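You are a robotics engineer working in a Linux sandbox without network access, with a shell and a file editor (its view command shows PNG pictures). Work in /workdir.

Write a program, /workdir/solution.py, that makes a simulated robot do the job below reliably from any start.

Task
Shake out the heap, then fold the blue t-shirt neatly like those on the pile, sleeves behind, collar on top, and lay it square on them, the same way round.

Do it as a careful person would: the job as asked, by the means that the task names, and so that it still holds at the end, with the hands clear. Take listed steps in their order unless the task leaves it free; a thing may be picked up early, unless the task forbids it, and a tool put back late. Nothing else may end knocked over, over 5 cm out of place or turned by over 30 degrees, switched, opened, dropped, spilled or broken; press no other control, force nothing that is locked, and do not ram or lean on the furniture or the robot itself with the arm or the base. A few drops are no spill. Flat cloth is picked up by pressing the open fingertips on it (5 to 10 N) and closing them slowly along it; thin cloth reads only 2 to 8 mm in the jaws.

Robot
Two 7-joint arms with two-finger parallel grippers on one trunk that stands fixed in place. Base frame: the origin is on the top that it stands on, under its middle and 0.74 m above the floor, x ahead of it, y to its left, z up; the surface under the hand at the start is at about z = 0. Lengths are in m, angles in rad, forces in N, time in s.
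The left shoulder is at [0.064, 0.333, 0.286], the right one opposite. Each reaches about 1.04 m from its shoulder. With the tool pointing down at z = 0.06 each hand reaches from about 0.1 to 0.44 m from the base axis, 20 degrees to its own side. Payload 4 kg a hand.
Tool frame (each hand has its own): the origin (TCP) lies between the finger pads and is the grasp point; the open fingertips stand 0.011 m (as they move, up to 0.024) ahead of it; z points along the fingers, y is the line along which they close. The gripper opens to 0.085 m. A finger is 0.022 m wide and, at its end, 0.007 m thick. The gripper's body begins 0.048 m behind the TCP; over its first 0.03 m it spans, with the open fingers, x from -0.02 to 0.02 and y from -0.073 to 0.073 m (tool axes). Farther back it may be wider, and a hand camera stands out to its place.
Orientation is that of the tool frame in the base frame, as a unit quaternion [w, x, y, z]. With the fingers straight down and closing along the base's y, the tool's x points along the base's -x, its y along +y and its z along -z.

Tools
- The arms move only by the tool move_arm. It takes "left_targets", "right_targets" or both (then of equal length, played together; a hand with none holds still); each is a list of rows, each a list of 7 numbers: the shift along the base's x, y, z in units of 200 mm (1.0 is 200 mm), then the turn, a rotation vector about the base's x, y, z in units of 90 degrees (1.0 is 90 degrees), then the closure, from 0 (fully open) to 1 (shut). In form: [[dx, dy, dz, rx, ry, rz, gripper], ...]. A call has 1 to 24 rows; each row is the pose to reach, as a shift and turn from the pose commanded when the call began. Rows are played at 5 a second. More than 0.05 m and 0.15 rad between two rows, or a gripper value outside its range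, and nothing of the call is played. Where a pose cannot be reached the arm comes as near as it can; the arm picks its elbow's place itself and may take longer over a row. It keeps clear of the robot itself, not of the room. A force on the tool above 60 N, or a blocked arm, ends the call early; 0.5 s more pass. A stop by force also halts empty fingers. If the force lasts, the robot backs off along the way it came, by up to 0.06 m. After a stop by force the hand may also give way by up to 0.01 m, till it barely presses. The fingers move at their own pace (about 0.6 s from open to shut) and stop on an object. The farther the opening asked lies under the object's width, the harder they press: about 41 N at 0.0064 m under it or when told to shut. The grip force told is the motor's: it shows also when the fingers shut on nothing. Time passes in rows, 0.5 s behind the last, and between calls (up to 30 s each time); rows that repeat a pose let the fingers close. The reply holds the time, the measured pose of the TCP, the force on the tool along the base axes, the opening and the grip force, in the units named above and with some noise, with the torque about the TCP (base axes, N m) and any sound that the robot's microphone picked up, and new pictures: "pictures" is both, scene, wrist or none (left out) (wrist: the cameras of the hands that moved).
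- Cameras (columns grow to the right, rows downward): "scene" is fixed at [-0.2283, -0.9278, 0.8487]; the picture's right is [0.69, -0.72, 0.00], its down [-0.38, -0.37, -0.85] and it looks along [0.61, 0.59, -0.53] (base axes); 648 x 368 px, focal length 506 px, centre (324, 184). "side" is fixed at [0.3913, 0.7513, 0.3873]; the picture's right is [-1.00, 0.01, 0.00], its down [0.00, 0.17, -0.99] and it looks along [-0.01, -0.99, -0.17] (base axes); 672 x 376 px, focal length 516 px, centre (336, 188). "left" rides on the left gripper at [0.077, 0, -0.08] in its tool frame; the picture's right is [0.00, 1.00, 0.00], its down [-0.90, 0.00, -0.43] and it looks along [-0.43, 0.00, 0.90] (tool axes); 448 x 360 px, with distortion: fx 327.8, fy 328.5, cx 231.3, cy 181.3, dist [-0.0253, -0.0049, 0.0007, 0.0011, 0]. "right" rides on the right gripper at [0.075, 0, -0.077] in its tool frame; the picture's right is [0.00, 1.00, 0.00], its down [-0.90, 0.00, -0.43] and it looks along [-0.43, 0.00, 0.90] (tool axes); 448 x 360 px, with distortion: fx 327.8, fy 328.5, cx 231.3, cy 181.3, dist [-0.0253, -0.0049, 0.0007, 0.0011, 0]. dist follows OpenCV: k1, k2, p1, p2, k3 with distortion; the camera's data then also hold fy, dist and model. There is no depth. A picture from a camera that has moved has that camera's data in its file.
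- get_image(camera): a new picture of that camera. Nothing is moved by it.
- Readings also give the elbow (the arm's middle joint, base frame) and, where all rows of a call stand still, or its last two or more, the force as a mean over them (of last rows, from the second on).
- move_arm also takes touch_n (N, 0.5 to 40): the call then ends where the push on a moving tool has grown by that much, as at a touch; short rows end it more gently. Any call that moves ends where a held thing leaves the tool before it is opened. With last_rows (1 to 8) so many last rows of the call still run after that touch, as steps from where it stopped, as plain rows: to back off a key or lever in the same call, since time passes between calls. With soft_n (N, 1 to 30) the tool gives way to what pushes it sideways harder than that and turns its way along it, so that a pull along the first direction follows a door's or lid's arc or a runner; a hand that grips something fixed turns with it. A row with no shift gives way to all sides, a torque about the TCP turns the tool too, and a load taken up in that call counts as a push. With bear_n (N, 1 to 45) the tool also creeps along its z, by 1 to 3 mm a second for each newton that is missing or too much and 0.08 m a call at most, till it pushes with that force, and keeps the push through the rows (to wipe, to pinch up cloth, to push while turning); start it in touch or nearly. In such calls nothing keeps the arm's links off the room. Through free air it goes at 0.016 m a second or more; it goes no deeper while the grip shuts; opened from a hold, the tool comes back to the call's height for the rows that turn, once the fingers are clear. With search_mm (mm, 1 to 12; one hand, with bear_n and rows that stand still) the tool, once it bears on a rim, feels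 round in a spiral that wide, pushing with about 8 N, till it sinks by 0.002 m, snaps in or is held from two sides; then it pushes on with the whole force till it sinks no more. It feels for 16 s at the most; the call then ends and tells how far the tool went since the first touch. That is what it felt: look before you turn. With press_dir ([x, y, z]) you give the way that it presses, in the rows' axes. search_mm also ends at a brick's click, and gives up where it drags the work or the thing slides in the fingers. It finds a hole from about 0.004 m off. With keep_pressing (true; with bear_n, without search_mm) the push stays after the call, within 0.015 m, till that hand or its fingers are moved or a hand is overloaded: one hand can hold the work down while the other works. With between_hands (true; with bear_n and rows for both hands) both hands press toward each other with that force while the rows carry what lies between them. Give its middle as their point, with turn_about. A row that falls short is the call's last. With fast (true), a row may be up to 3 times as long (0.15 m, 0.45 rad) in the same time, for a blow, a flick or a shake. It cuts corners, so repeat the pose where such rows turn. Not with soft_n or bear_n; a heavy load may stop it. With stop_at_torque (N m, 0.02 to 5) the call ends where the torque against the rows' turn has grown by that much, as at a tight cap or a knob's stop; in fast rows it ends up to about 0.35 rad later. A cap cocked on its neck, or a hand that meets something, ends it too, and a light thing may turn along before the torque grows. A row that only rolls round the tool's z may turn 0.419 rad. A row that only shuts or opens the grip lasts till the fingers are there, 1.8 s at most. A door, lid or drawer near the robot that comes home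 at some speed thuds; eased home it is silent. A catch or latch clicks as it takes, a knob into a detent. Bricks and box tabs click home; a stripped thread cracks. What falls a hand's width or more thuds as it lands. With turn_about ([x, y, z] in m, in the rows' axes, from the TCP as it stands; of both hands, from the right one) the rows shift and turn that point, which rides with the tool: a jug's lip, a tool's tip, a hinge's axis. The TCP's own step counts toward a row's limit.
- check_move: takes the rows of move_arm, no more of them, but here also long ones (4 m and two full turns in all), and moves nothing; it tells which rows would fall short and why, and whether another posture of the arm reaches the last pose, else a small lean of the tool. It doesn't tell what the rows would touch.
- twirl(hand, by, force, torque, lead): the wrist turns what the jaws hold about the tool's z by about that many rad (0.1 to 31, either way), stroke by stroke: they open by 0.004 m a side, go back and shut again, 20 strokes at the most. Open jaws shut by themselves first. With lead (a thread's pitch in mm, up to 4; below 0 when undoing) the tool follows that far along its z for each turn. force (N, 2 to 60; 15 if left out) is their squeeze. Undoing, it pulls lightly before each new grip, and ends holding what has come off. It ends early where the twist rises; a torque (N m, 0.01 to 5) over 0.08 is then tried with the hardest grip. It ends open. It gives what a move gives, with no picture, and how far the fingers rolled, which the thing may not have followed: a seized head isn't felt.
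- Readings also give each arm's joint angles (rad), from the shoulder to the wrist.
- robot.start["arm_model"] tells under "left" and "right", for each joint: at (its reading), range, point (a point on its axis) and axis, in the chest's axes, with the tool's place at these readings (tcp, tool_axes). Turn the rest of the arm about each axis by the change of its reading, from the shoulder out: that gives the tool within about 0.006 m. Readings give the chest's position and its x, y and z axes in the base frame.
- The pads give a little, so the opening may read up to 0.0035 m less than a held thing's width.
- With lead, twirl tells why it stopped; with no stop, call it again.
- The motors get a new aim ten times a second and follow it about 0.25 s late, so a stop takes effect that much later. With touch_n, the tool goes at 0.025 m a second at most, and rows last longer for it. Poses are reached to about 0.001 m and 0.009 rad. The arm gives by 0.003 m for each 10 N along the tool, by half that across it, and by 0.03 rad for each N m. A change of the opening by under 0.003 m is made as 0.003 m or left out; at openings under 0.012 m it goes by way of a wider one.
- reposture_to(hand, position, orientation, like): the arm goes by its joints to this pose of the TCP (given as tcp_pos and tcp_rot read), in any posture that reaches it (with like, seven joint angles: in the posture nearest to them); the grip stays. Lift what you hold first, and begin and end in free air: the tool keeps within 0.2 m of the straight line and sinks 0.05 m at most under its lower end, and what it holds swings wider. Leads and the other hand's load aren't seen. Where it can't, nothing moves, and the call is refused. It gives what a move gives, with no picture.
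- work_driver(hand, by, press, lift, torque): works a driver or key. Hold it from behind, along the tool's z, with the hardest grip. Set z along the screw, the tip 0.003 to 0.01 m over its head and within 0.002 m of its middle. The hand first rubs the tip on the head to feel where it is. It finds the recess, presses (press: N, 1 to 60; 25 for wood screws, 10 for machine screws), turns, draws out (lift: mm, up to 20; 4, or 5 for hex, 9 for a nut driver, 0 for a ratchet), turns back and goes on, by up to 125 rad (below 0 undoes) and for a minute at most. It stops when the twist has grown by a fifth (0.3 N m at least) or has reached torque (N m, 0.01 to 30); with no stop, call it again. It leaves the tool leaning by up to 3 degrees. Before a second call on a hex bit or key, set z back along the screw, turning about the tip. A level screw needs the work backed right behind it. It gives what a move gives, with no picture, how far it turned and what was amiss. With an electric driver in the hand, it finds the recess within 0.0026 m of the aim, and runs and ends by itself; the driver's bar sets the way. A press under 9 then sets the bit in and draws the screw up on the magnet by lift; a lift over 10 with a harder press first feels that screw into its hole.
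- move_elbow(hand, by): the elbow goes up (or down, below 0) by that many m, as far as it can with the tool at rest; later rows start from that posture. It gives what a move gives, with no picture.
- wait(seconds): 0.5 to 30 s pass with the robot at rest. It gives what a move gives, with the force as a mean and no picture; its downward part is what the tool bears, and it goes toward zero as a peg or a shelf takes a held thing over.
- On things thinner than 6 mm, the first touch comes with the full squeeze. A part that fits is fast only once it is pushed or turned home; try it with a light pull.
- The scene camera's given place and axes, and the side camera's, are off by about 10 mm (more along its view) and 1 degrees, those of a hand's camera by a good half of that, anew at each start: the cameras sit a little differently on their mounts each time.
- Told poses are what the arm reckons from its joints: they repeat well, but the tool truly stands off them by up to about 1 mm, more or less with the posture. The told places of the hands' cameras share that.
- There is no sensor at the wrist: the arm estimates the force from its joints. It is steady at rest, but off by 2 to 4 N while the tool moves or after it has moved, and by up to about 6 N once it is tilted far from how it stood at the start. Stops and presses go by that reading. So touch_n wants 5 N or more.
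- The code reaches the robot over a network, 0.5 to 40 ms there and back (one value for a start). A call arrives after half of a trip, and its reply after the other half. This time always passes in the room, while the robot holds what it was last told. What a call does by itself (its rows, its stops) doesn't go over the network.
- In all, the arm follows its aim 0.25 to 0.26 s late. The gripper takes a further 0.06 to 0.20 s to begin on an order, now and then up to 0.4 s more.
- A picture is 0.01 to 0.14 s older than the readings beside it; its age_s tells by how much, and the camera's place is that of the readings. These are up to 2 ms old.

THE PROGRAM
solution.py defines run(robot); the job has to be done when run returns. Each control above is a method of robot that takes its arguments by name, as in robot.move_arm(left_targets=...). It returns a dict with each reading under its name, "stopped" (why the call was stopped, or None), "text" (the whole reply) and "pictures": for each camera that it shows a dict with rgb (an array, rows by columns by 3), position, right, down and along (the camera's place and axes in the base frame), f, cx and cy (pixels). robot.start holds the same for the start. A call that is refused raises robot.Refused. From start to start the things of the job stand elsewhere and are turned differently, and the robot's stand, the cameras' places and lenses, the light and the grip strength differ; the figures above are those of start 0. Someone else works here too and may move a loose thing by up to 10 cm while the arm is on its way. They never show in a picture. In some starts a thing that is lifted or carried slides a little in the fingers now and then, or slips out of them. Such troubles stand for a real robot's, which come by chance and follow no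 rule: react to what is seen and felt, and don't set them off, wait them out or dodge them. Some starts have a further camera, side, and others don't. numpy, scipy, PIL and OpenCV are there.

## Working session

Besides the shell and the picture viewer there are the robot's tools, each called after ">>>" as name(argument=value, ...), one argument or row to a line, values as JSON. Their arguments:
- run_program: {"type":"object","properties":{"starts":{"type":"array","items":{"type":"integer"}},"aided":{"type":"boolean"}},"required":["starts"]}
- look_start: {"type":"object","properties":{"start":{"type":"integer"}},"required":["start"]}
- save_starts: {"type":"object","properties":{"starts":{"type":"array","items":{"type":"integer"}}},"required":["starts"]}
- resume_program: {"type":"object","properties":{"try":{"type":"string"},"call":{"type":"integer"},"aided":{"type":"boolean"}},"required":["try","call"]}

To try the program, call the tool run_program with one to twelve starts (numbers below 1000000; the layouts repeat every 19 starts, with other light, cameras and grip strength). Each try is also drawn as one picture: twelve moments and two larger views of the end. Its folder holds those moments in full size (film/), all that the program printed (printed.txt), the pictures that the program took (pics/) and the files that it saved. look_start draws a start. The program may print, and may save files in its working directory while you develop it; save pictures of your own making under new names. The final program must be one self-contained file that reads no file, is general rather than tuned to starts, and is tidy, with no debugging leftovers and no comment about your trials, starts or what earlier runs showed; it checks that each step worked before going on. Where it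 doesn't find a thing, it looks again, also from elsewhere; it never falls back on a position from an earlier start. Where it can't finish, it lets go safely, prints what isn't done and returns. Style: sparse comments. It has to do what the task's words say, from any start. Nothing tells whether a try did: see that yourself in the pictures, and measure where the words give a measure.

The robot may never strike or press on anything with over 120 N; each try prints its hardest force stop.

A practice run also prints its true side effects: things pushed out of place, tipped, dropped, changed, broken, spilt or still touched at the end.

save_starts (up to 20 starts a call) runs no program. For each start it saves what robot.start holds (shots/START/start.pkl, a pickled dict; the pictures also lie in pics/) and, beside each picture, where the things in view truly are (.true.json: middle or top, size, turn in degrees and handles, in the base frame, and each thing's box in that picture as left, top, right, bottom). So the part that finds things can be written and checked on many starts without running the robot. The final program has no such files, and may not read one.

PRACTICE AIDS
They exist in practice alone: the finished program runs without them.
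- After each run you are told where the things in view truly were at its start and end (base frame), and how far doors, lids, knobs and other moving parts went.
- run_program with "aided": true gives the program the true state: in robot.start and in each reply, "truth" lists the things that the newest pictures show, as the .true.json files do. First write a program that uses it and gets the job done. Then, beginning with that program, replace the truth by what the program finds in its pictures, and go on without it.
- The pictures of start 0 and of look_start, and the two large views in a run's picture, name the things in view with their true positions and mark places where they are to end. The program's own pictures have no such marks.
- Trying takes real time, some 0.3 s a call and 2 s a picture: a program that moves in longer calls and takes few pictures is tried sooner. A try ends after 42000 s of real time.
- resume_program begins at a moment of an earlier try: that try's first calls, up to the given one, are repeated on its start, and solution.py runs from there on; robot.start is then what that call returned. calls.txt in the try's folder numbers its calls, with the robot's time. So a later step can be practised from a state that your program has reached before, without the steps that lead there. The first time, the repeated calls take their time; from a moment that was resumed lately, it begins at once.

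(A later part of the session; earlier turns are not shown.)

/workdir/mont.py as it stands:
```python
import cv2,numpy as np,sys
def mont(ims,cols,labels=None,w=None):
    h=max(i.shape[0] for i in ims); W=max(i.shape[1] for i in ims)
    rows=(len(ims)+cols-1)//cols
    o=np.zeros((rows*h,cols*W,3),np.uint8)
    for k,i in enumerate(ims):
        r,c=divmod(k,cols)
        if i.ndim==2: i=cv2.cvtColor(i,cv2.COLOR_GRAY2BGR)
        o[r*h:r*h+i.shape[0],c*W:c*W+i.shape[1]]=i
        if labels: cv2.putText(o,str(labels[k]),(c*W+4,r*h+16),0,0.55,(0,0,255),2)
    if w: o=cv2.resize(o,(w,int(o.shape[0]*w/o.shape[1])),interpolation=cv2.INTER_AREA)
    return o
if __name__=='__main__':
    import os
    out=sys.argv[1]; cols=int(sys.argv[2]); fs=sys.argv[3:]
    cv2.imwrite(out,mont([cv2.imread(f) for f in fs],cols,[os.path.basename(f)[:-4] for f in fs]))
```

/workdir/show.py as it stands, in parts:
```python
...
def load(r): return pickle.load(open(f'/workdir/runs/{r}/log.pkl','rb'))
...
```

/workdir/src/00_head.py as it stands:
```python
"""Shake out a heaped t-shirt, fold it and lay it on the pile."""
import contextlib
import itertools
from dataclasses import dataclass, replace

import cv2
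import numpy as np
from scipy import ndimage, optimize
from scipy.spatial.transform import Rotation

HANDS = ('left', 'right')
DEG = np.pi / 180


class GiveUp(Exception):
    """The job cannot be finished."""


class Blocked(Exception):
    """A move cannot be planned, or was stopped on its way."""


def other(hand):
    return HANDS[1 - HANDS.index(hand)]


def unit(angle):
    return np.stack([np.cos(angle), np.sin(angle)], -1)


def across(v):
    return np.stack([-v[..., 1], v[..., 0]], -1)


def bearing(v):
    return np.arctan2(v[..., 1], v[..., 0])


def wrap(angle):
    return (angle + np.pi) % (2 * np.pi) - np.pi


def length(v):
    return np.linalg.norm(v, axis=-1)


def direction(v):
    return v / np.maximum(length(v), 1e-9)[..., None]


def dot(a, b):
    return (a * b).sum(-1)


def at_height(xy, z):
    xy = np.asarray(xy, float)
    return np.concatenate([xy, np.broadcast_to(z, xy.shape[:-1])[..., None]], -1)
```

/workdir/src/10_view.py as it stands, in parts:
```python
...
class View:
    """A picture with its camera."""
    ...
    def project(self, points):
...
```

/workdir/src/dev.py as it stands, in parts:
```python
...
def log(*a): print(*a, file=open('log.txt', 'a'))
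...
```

View /workdir/v/a.png

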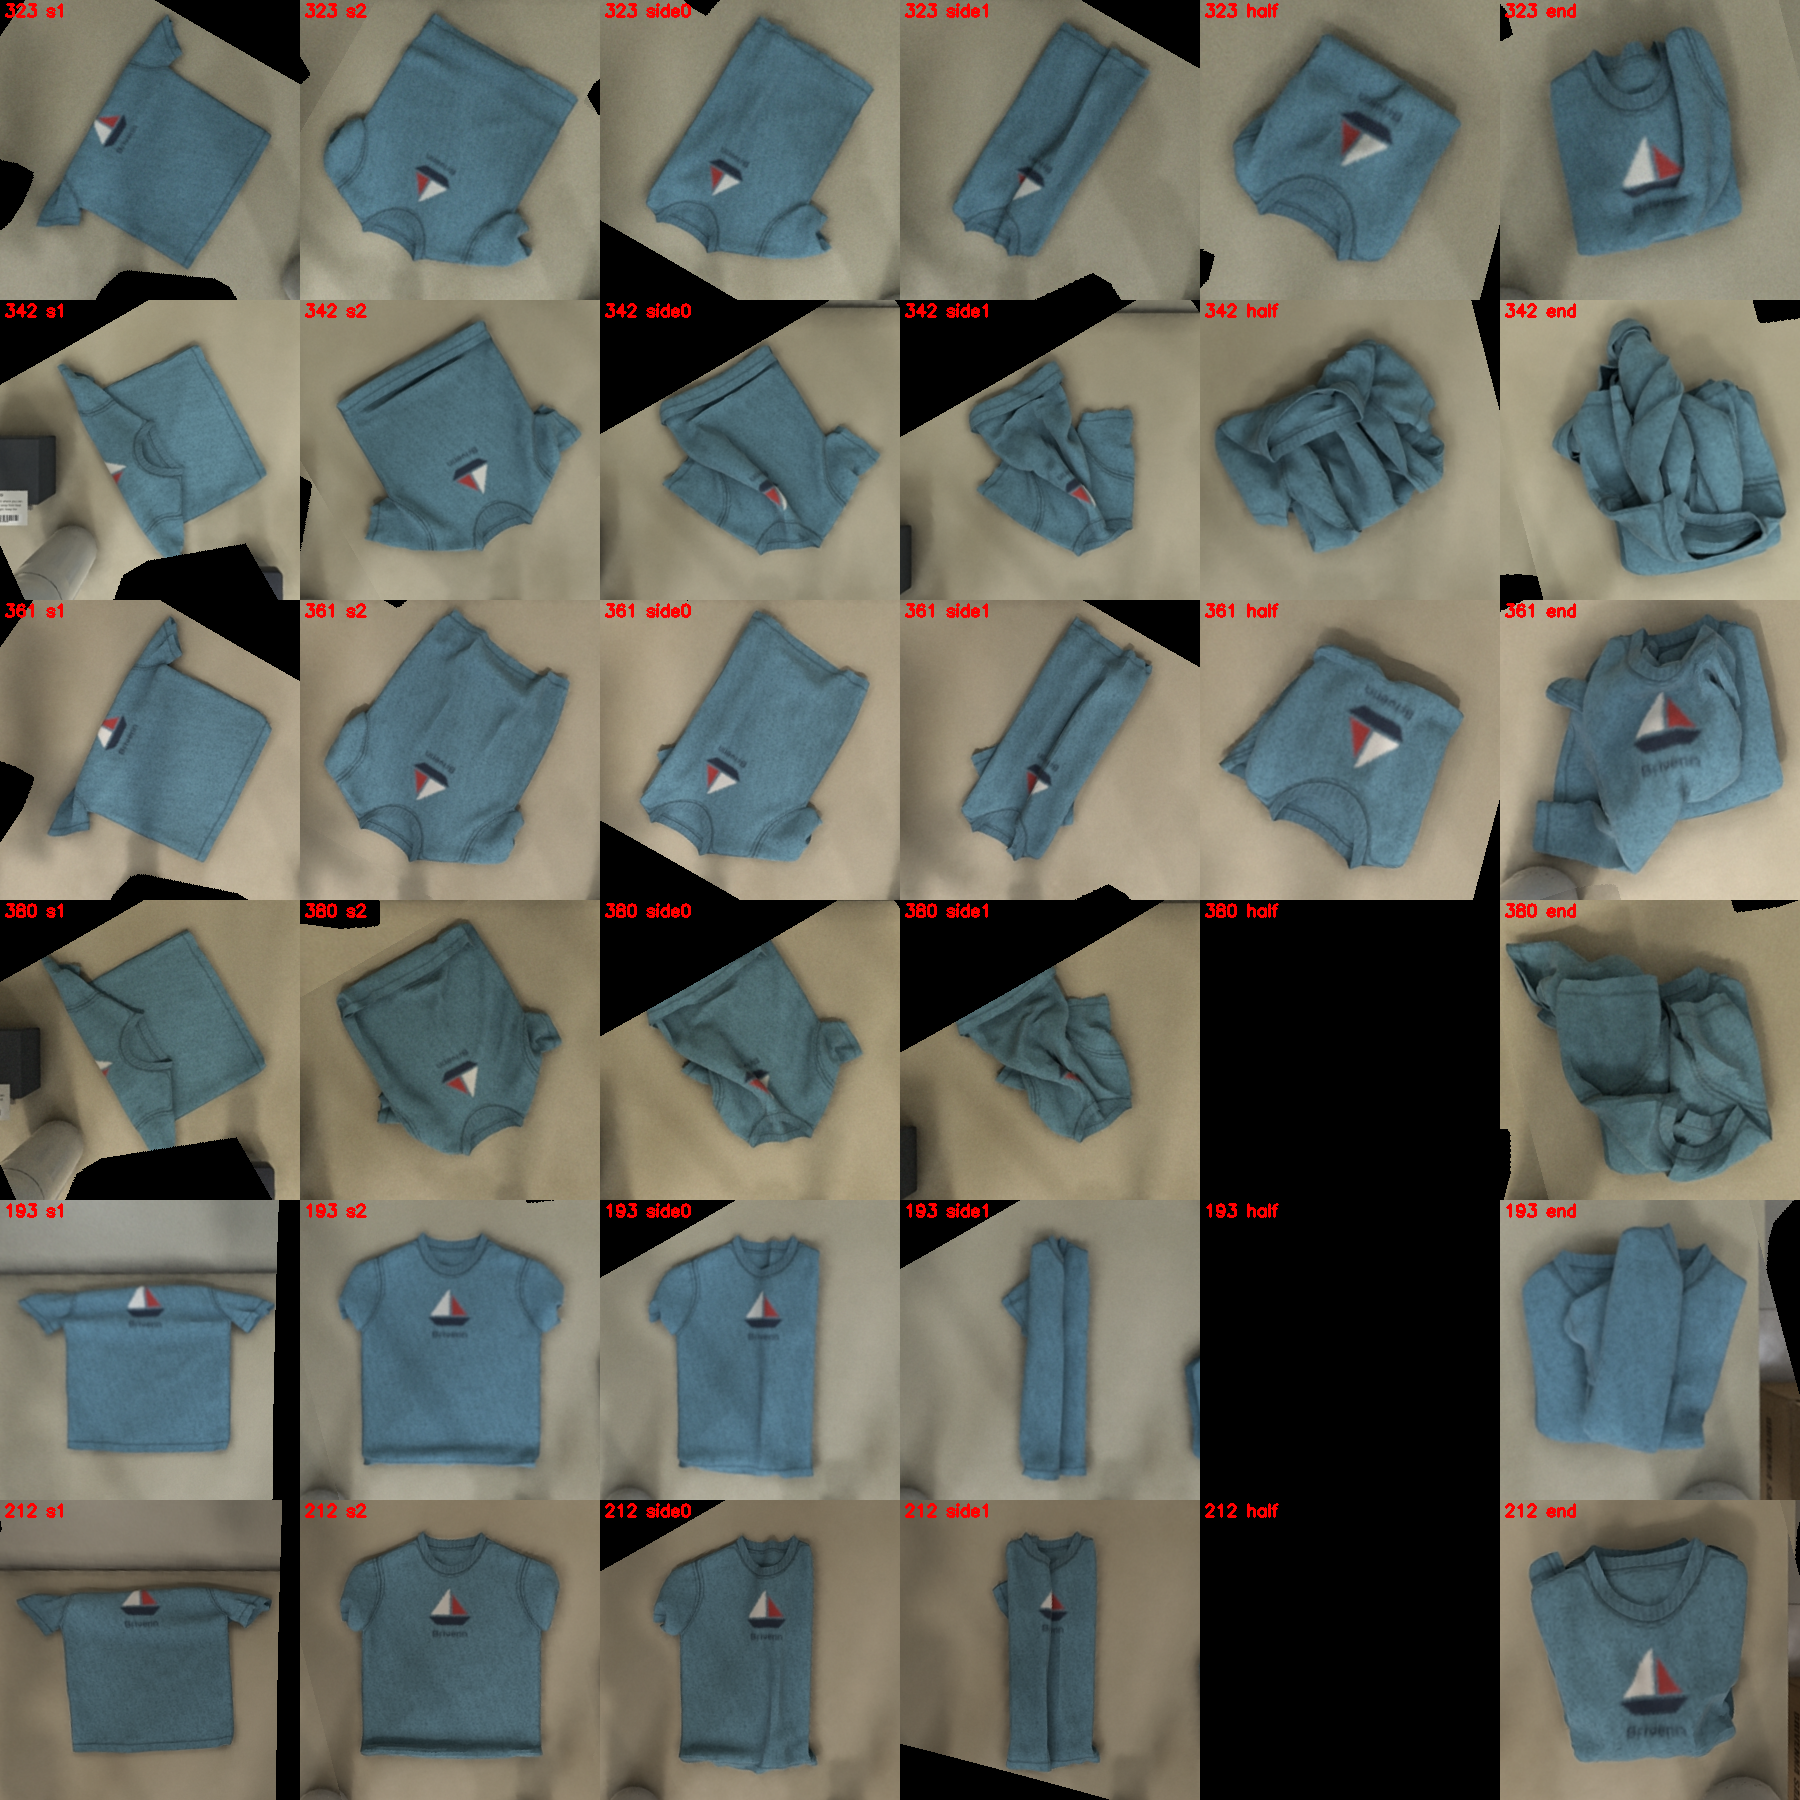

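View /workdir/v/b.png

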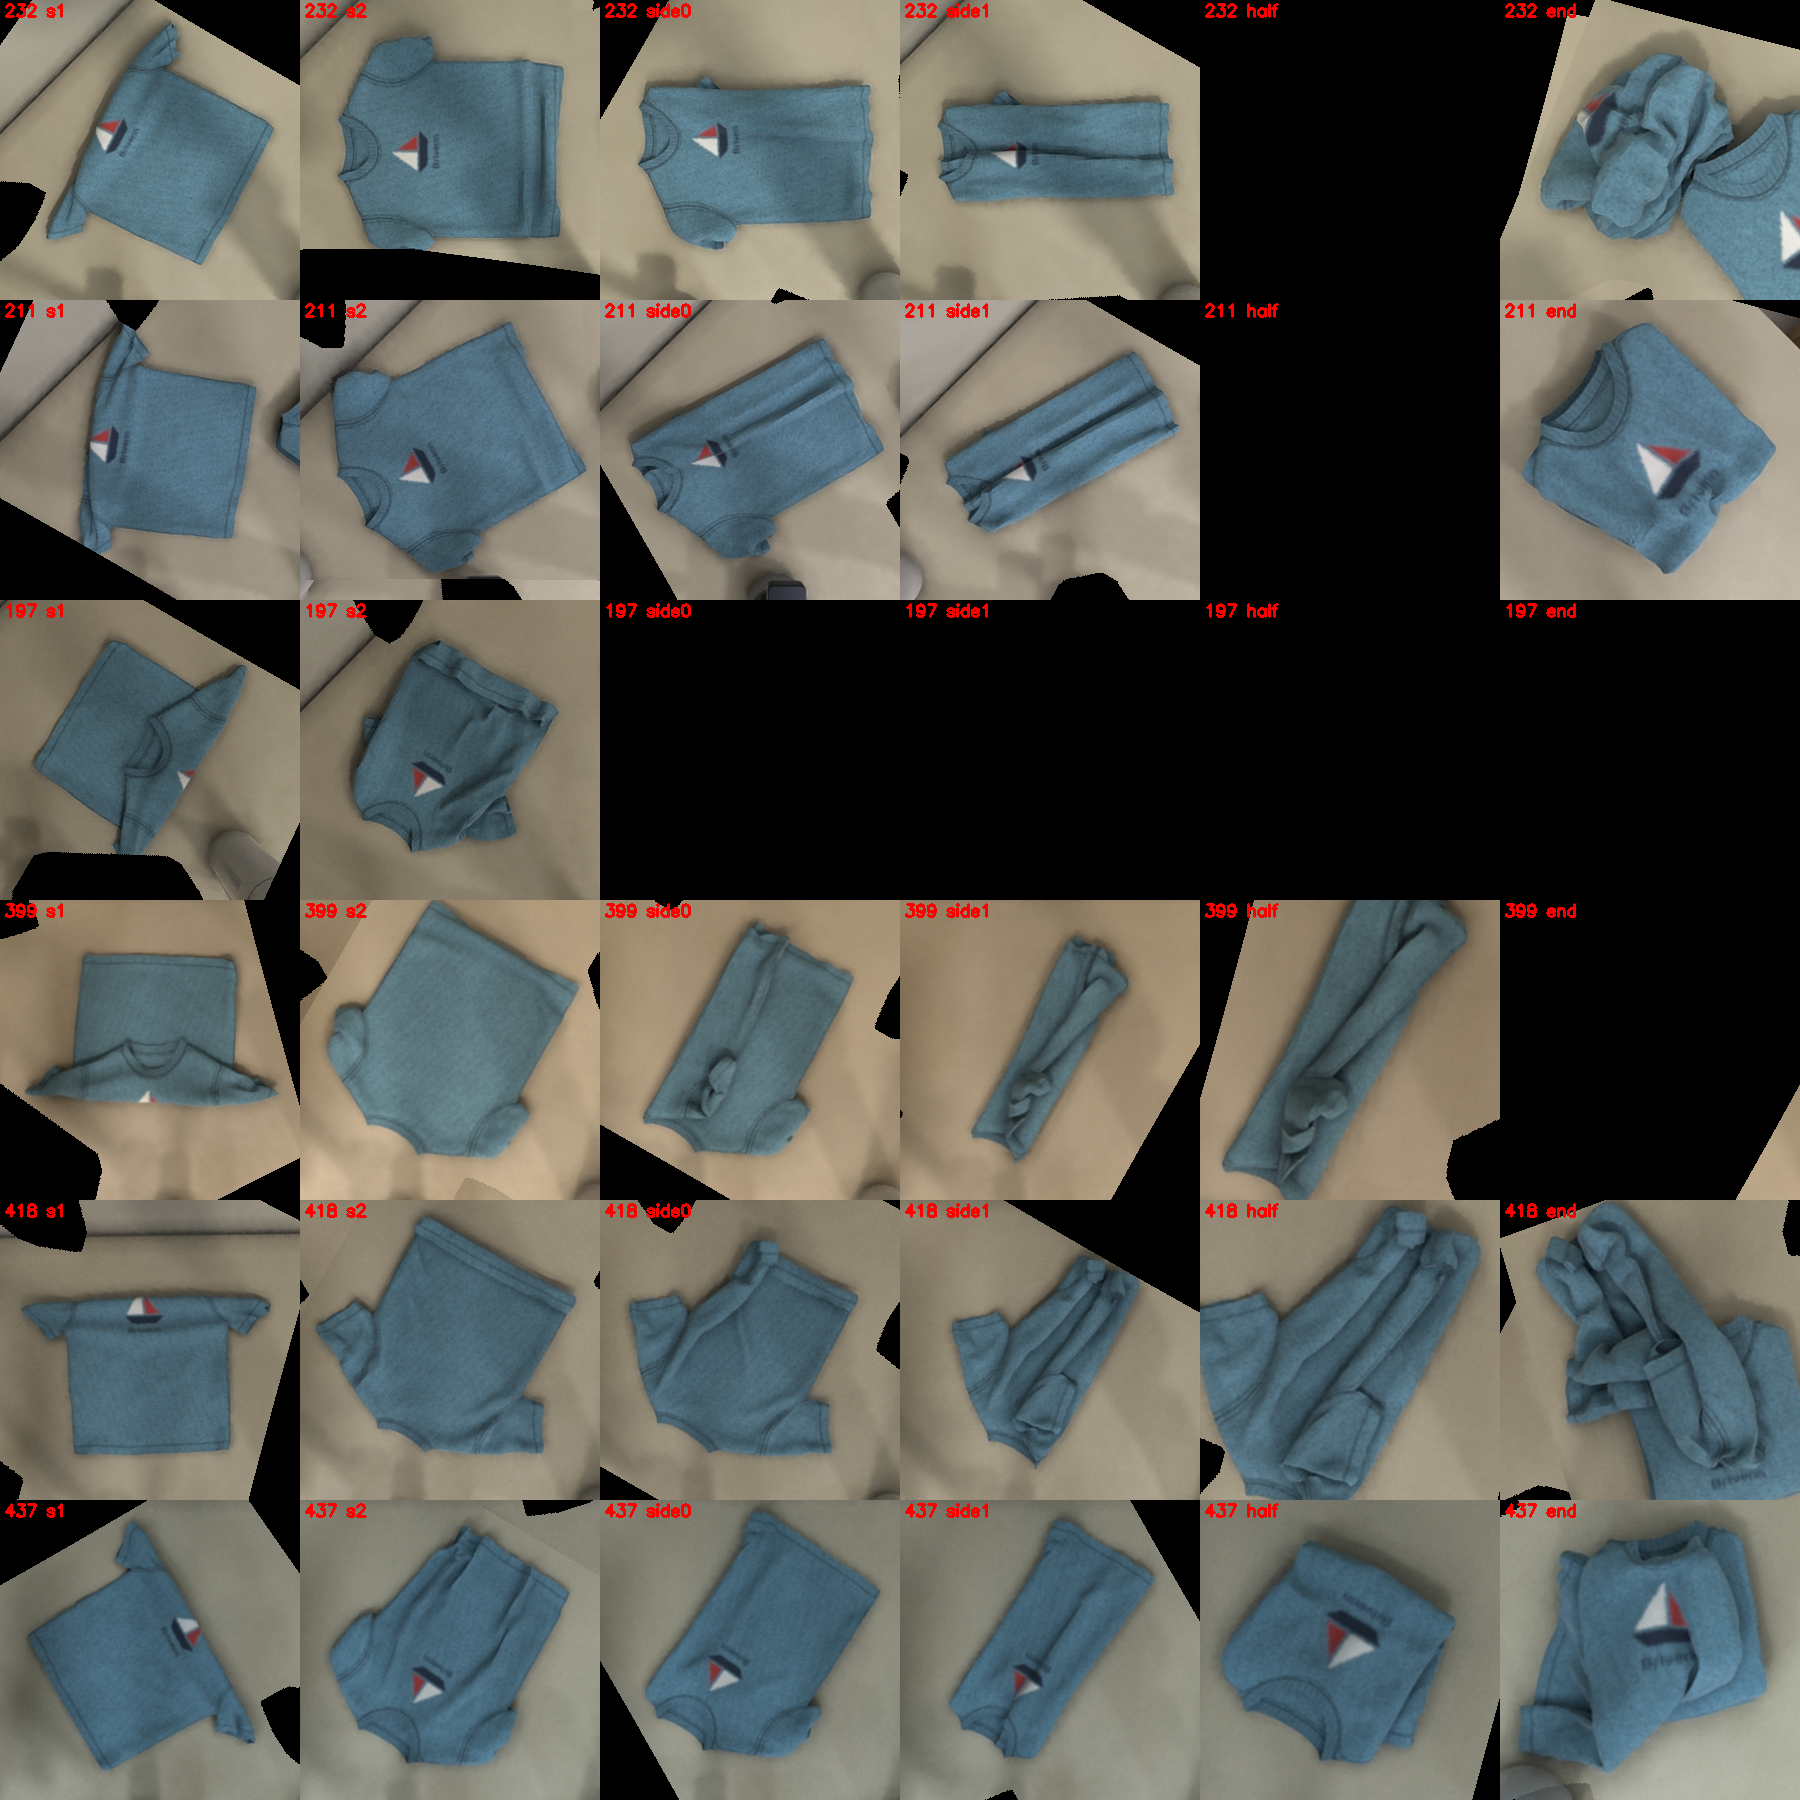

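```bash
cd /workdir; cat > t13.py <<'E'
import sys,re,ast,numpy as np
A=np.array
np.set_printoptions(precision=0,suppress=True,linewidth=200)
for r in sys.argv[1:]:
    print(r); F=None
    for l in open(f'runs/{r}/log.txt'):
        if l.startswith('LOOK'):
            m=re.match(r'LOOK (\w+) (\[\[.*?\]\]) (\[.*?\]) (\S+) (\S+) (\[\[.*\]\])',l); n=m[1]; C=A(eval(m[2])); N=A(eval(m[3])); K=A(eval(m[6]))
            if n=='s2': o=C[:2,:2].mean(0); ax=N[:2]-o; ax/=np.linalg.norm(ax); F=o,A([[-ax[1],ax[0]],ax])
            if F and n!='end':
                f=lambda p:((p[...,:2]-F[0])@F[1].T*1000).round().astype(int).tolist()
                print('  ',n,'own',f(C),'neck',f(N),'open',m[4],'top',m[5],'corners',f(K))
E
python3 t13.py 011_start{323,361,193,212,232,211,437}; python3 -c "
from show import *
R=['011_start%d'%i for i in (323,361,212,211)]
for r in R: print(r,sorted(set(l['cam'] for l in load(r))))
"; grep -A16 "PLAN half" runs/011_start232/log.txt | cut -c1-260; grep -B3 -A1 "^#54 " runs/011_start232/log.txt | cut -c1-330
```

```text
011_start323
   s2 own [[142, -3], [-142, 3], [-165, 258], [202, 266]] neck [0, 365] open 0.92 top 0.032 corners [[142, -3], [-142, 3], [-157, 322], [187, 293]]
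   side0 own [[128, -4], [-57, 0], [-44, 285], [199, 272]] neck [-16, 370] open 0.77 top 0.027 corners [[128, -4], [-102, -3], [-95, 362], [194, 282]]
   side1 own [[32, -9], [-57, 0], [-43, 285], [42, 288]] neck [-4, 370] open 0.54 top 0.03 corners [[70, -5], [-98, -3], [-92, 358], [65, 358]]
   half own [[37, 267], [-86, 257], [-34, 213], [-6, 208]] neck [-11, 273] open 0.3 top 0.041 corners [[69, 93], [-96, 89], [-113, 253], [73, 261]]
011_start361
   s2 own [[104, -6], [-104, 6], [-121, 280], [151, 279]] neck [0, 374] open 0.86 top 0.033 corners [[107, -4], [-115, -1], [-153, 321], [174, 301]]
   side0 own [[108, -6], [-80, 2], [-109, 286], [145, 280]] neck [-19, 374] open 0.75 top 0.031 corners [[108, -6], [-113, -4], [-100, 361], [166, 300]]
   side1 own [[8, 4], [-68, 2], [-107, 286], [70, 294]] neck [-4, 377] open 0.52 top 0.029 corners [[46, -3], [-99, -5], [-85, 365], [66, 363]]
   half own [[26, 273], [-124, 273], [-70, 226], [-7, 234]] neck [-2, 281] open 0.29 top 0.043 corners [[59, 98], [-103, 114], [-123, 275], [89, 258]]
011_start193
   s2 own [[139, -4], [-139, 4], [-160, 270], [152, 258]] neck [0, 368] open 0.91 top 0.037 corners [[-140, 2], [-164, 313], [157, 319], [139, -4]]
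   side0 own [[126, -4], [-41, -7], [-44, 283], [152, 257]] neck [-12, 368] open 0.71 top 0.028 corners [[-95, -11], [-94, 351], [154, 310], [126, -4]]
   side1 own [[-19, -9], [-42, -6], [-42, 282], [39, 278]] neck [-4, 366] open 0.35 top 0.043 corners [[-91, -9], [-83, 351], [-4, 366], [11, -13]]
011_start212
   s2 own [[145, -2], [-145, 2], [-160, 241], [155, 241]] neck [0, 352] open 0.88 top 0.034 corners [[-147, 4], [-157, 307], [158, 302], [145, -2]]
   side0 own [[132, -9], [-41, -7], [-18, 258], [154, 241]] neck [-8, 352] open 0.67 top 0.03 corners [[-91, -12], [-73, 345], [153, 294], [132, -9]]
   side1 own [[37, -22], [-38, -7], [-18, 258], [82, 274]] neck [-2, 350] open 0.45 top 0.03 corners [[-87, -14], [-71, 346], [67, 336], [64, -23]]
011_start232
   s2 own [[143, 0], [-143, 0], [-149, 266], [156, 254]] neck [0, 362] open 0.9 top 0.037 corners [[-143, 0], [-167, 312], [155, 315], [143, 0]]
   side0 own [[122, -13], [-51, -3], [-97, 269], [155, 254]] neck [-9, 366] open 0.73 top 0.032 corners [[-98, -4], [-87, 355], [155, 308], [122, -13]]
   side1 own [[19, -11], [-50, -2], [-97, 272], [47, 273]] neck [2, 366] open 0.5 top 0.028 corners [[-89, -4], [-74, 356], [73, 348], [62, -17]]
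011_start211
   s2 own [[143, 1], [-143, -1], [-168, 283], [157, 265]] neck [0, 368] open 0.91 top 0.031 corners [[-143, -1], [-176, 309], [169, 315], [143, 1]]
   side0 own [[122, -8], [-43, -2], [-84, 288], [155, 267]] neck [-18, 370] open 0.72 top 0.027 corners [[-94, -2], [-85, 363], [151, 319], [122, -8]]
   side1 own [[10, -5], [-41, -2], [-83, 288], [35, 274]] neck [0, 369] open 0.48 top 0.03 corners [[-96, -3], [-78, 361], [58, 355], [56, -6]]
011_start437
   s2 own [[107, -7], [-107, 7], [-114, 289], [123, 255]] neck [0, 376] open 0.81 top 0.03 corners [[107, -7], [-107, 7], [-155, 317], [153, 310]]
   side0 own [[112, -5], [-117, 5], [1, 286], [120, 258]] neck [-21, 376] open 0.75 top 0.031 corners [[112, -5], [-139, 15], [-112, 361], [142, 312]]
   side1 own [[18, -5], [-110, 3], [8, 280], [52, 296]] neck [-9, 375] open 0.55 top 0.027 corners [[59, -5], [-132, 11], [-100, 361], [69, 352]]
   half own [[51, 242], [-95, 258], [-21, 210], [9, 206]] neck [-27, 279] open 0.31 top 0.044 corners [[47, 90], [-120, 107], [-127, 262], [64, 258]]
011_start323 ['right', 'scene', 'side']
011_start361 ['right', 'scene', 'side']
011_start212 ['right', 'scene', 'side']
011_start211 ['right', 'scene', 'side']
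PLAN half ('right', 'left') cost 1.5 strain 0.1 pitch [10. -0. 20.  7. 10. -0.  6. 13.]
#113 t=189.0 move_arm r10 3.2s/10 | l [-0.084  0.143  0.239] F[1 2 2] w0.0000 q[ 2.  -0.1 -0.3  2.2  0.1  1.   0.3] | r [ 0.379 -0.154  0.132] F[1 0 0] w0.0517 q[-2.3 -0.6 -2.5  1.8 -0.4  1.2 -0.2] 
#114 t=190.5 move_elbo r0 1.5s/5 | r [ 0.379 -0.154  0.132] F[ 1  1 -2] w0.0517 q[-2.5 -0.6 -2.9  1.8 -0.2  1.1 -0.4]  right hand out of reach, approached as far as the arm can: row 1
#115 t=191.8 move_arm r1 1.3s/4 | l [-0.067  0.131  0.236] F[0 2 1] w0.0040 q[ 2.1 -0.2 -0.1  2.3  0.   0.9  0.5] | r [ 0.366 -0.13   0.124] F[ 0  0 -1] w0.0517 q[-2.4 -0.6 -2.8  1.8 -0.3  1.1 -0.4] 
#116 t=193.1 move_elbo r0 1.3s/3 | r [ 0.366 -0.13   0.124] F[-1  0 -2] w0.0517 q[-2.6 -0.6 -3.   1.8 -0.1  1.1 -0.6]  right hand out of reach, approached as far as the arm can: row 1
#117 t=194.4 move_arm r1 1.3s/4 | l [-0.04   0.116  0.236] F[2 1 1] w0.0101 q[ 2.2 -0.2  0.1  2.3  0.   0.9  0.7] | r [ 0.353 -0.085  0.123] F[0 2 0] w0.0517 q[-2.4 -0.6 -2.9  1.8 -0.2  1.1 -0.6] 
#118 t=195.7 move_arm r1 1.3s/3 | l [-0.013  0.103  0.237] F[0 0 1] w0.0160 q[ 2.3 -0.2  0.4  2.3  0.   0.9  1. ] | r [ 0.335 -0.043  0.121] F[ 0 -2 -2] w0.0517 q[-2.2 -0.6 -2.8  1.7 -0.3  1.1 -0.7] 
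#119 t=196.9 move_elbo r0 1.2s/3 | r [ 0.335 -0.043  0.122] F[ 1  0 -2] w0.0517 q[-2.4 -0.6 -3.   1.7 -0.2  1.1 -0.8]  right hand out of reach, approached as far as the arm can: row 1
#120 t=198.2 move_arm r1 1.3s/4 | l [0.015 0.093 0.237] F[0 3 0] w0.0220 q[ 2.4 -0.3  0.7  2.3 -0.   0.9  1.2] | r [ 0.312 -0.004  0.12 ] F[ 1  0 -2] w0.0517 q[-2.2 -0.6 -2.8  1.7 -0.3  1.1 -0.8] 
#121 t=199.8 move_elbo r0 1.6s/4 | l [0.015 0.093 0.237] F[0 2 1] w0.0220 q[ 2.  -0.2  0.4  2.3 -0.1  0.9  1.4]  left hand out of reach, approached as far as the arm can: row 1
#122 t=202.3 move_arm r6 2.5s/7 | l [0.255 0.014 0.176] F[0 1 0] w0.0428 q[ 1.6  0.3  0.7  2.  -0.2  0.8  2.4] | r [ 0.414 -0.101  0.12 ] F[ 1  2 -1] w0.0517 q[-2.3 -0.7 -2.6  1.6 -0.3  1.2 -0. ] 
#123 t=203.8 move_elbo r0 1.5s/4 | l [0.256 0.014 0.175] F[0 1 2] w0.0428 q[ 1.3  0.3  0.3  2.  -0.1  0.8  2.2]  left hand out of reach, approached as far as the arm can: row 1
#124 t=205.4 move_elbo r0 1.6s/4 | r [ 0.414 -0.101  0.12 ] F[ 2  2 -2] w0.0517 q[-2.5 -0.7 -3.   1.6 -0.1  1.1 -0.2]  right hand out of reach, approached as far as the arm can: row 1
#125 t=209.4 move_arm r13 4.0s/10 | l [ 0.267 -0.107  0.122] F[1 2 1] w0.0507 q[ 1.5  0.6  0.3  1.7 -0.   0.8  1.9] | r [ 0.394 -0.105  0.121] F[ 0  0 -2] w0.0517 q[-2.3 -0.6 -2.6  1.8 -0.4  1.  -0.1] 
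#126 t=210.2 move_elbo r0 0.8s/2 | l [ 0.267 -0.107  0.122] F[1 2 1] w0.0507 q[ 1.5  0.6  0.3  1.7 -0.   0.8  1.9]  left hand out of reach, approached as far as the arm can: row 1
#127 t=211.3 move_elbo r0 1.1s/3 | r [ 0.394 -0.104  0.12 ] F[ 1  0 -1] w0.0517 q[-2.4 -0.6 -2.7  1.8 -0.3  1.  -0.2]  right hand out of reach, approached as far as the arm can: row 1
#128 t=213.2 move_arm r3 1.9s/37 | l [ 0.268 -0.11   0.026] F[ 1  3 11] w0.0488 q[ 1.4  0.8  0.3  1.8 -0.1  0.5  1.9] | r [ 0.395 -0.103  0.025] F[-1  1  8] w0.0507 q[-2.3 -0.8 -2.7  1.8 -0.6  0.8  0.1] 
#51 t=92.1 move_arm r14 4.2s/209 | l [ 0.194 -0.262  0.037] F[2 1 1] w0.0032 q[ 1.5  0.9  0.4  1.3 -0.5  0.9  2.2] | r [ 0.445 -0.264  0.036] F[ 0  1 -2] w0.0036 q[ 0.2  0.6 -0.   2.1  0.2  0.4  2.6] 
#52 t=93.6 move_arm r2 1.5s/79 | l [ 0.194 -0.264  0.027] F[1 2 7] w0.0405 q[ 1.5  1.   0.4  1.3 -0.5  0.9  2.2] | r [ 0.446 -0.263  0.025] F[0 3 6] w0.0409 q[ 0.2  0.6 -0.   2.1  0.2  0.3  2.6] 
#53 t=95.3 move_arm r2 1.7s/37 | l [ 0.196 -0.258  0.106] F[2 2 1] w0.0401 q[ 1.5  0.8  0.4  1.3 -0.5  1.   2.2] | r [ 0.443 -0.263  0.106] F[ 0  1 -1] w0.0405 q[ 0.2  0.4 -0.1  2.1  0.2  0.6  2.7] 
#54 t=105.2 move_arm r18 9.9s/25 | l [-0.196 -0.086  0.226] F[2 2 0] w0.0137 q[ 1.5  1.3 -2.   1.5  1.4  2.  -0.1] | r [ 0.281 -0.109  0.431] F[ 1  0 -2] w0.0844 q[ 0.4  0.  -0.4  1.4 -0.   1.7  2.4]  left hand out of reach, approached as far as the arm can: row 17 (row 17: the arm would meet the robot's body; short by 0.036 m a
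#55 t=106.1 move_elbo r0 0.9s/3 | l [-0.195 -0.086  0.227] F[2 2 0] w0.0137 q[ 1.5  1.3 -1.9  1.5  1.4  2.  -0.1]  left hand out of reach, approached as far as the arm can: row 1
```

View /workdir/runs/011_start211/film.png

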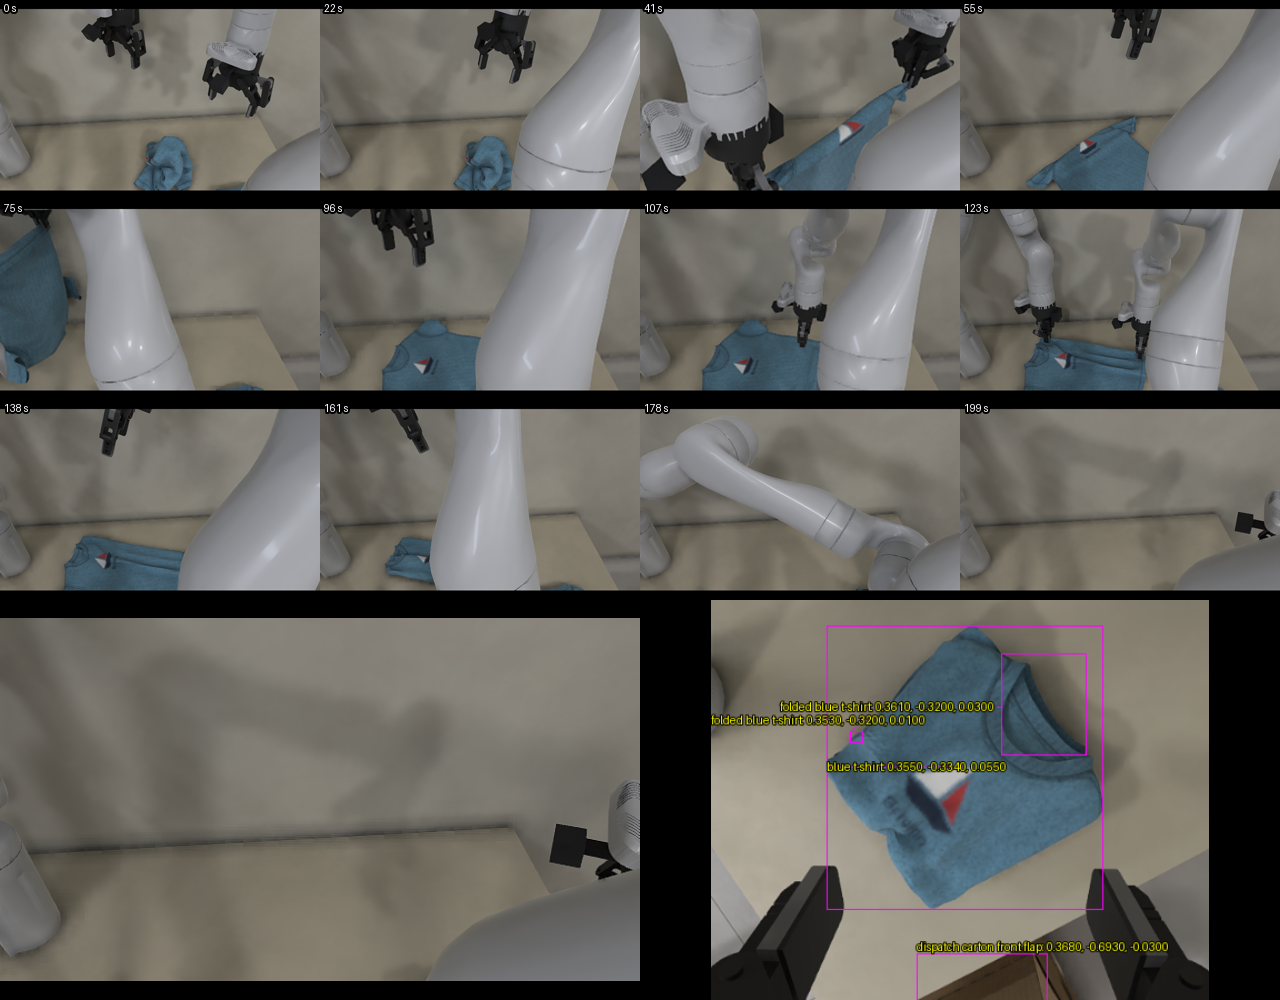

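```bash
cd /workdir; cat >> show.py <<'E'
def crops(runs,picks,out='v/a.png',size=300,rad=.17):
    ims=[];lab=[]
    for r in runs:
        L=load(r)
        for name,cam in picks:
            c=[l for l in L if l['name']==name and l['cam']==cam]; im=np.zeros((size,size,3),'u1')
            t=[t for t in (c[0]['truth'] or []) if t['name']=='blue t-shirt'] if c else []
            if t:
                v=View(c[0]['pic']); p=np.array(t[0]['centre']); p[2]=max(p[2],.06); q=v.project(p); R=rad*v.focal[0]/np.linalg.norm(p-v.position); k=size/2/R
                im=cv2.warpAffine(v.rgb[:,:,::-1].copy(),np.array([[k,0,size/2-k*q[0]],[0,k,size/2-k*q[1]]]),(size,size),flags=cv2.INTER_CUBIC)
            ims.append(im); lab.append(r[9:]+' '+name)
    cv2.imwrite(out,mont(ims,len(picks),lab))
E
python3 -c "
from show import *
R=['011_start%d'%i for i in (323,437,212,211)]
crops(R,[('s2hang','side'),('side1up','side'),('halfup','side'),('halfup','scene'),('carryup','scene'),('carryup','side')],size=310,rad=.2)
"; grep -h "LOOK end" runs/011_start{323,211,212}/log.txt; python3 -c "
from show import *
L=load('011_start212'); S=[l for l in L if l['name']=='end' and l['cam']=='right']; ims=[l['pic']['rgb'][:,:,::-1] for l in S]
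L=load('011_start211'); S=[l for l in L if l['name']=='end' and l['cam']=='right']; ims+=[l['pic']['rgb'][:,:,::-1] for l in S]
L=load('011_start323'); S=[l for l in L if l['name'] in('end','half','heap') and l['cam']=='right']; ims+=[l['pic']['rgb'][:,:,::-1] for l in S]
cv2.imwrite('v/b.png',mont(ims,4))"
```

```text
LOOK end [[0.34, -0.451, 0.051], [0.319, -0.48, 0.042], [0.33, -0.493, 0.068], [0.284, -0.474, 0.07]] [0.354, -0.472, 0.078] 0.24 0.093 [[0.213, -0.555, 0.051], [0.372, -0.537, 0.047], [0.323, -0.394, 0.049], [0.161, -0.424, 0.063]]
LOOK end [[0.358, -0.22, 0.05], [0.459, -0.308, 0.063], [0.387, -0.318, 0.047], [0.369, -0.299, 0.05]] [0.413, -0.264, 0.046] 0.28 0.08 [[0.362, -0.447, 0.065], [0.481, -0.325, 0.045], [0.333, -0.206, 0.05], [0.244, -0.342, 0.052]]
LOOK end [[0.328, -0.14, 0.057], [0.336, -0.297, 0.06], [0.278, -0.222, 0.048], [0.288, -0.197, 0.046]] [0.33, -0.229, 0.053] 0.27 0.086 [[0.165, -0.309, 0.064], [0.329, -0.316, 0.051], [0.317, -0.123, 0.049], [0.147, -0.17, 0.066]]
```

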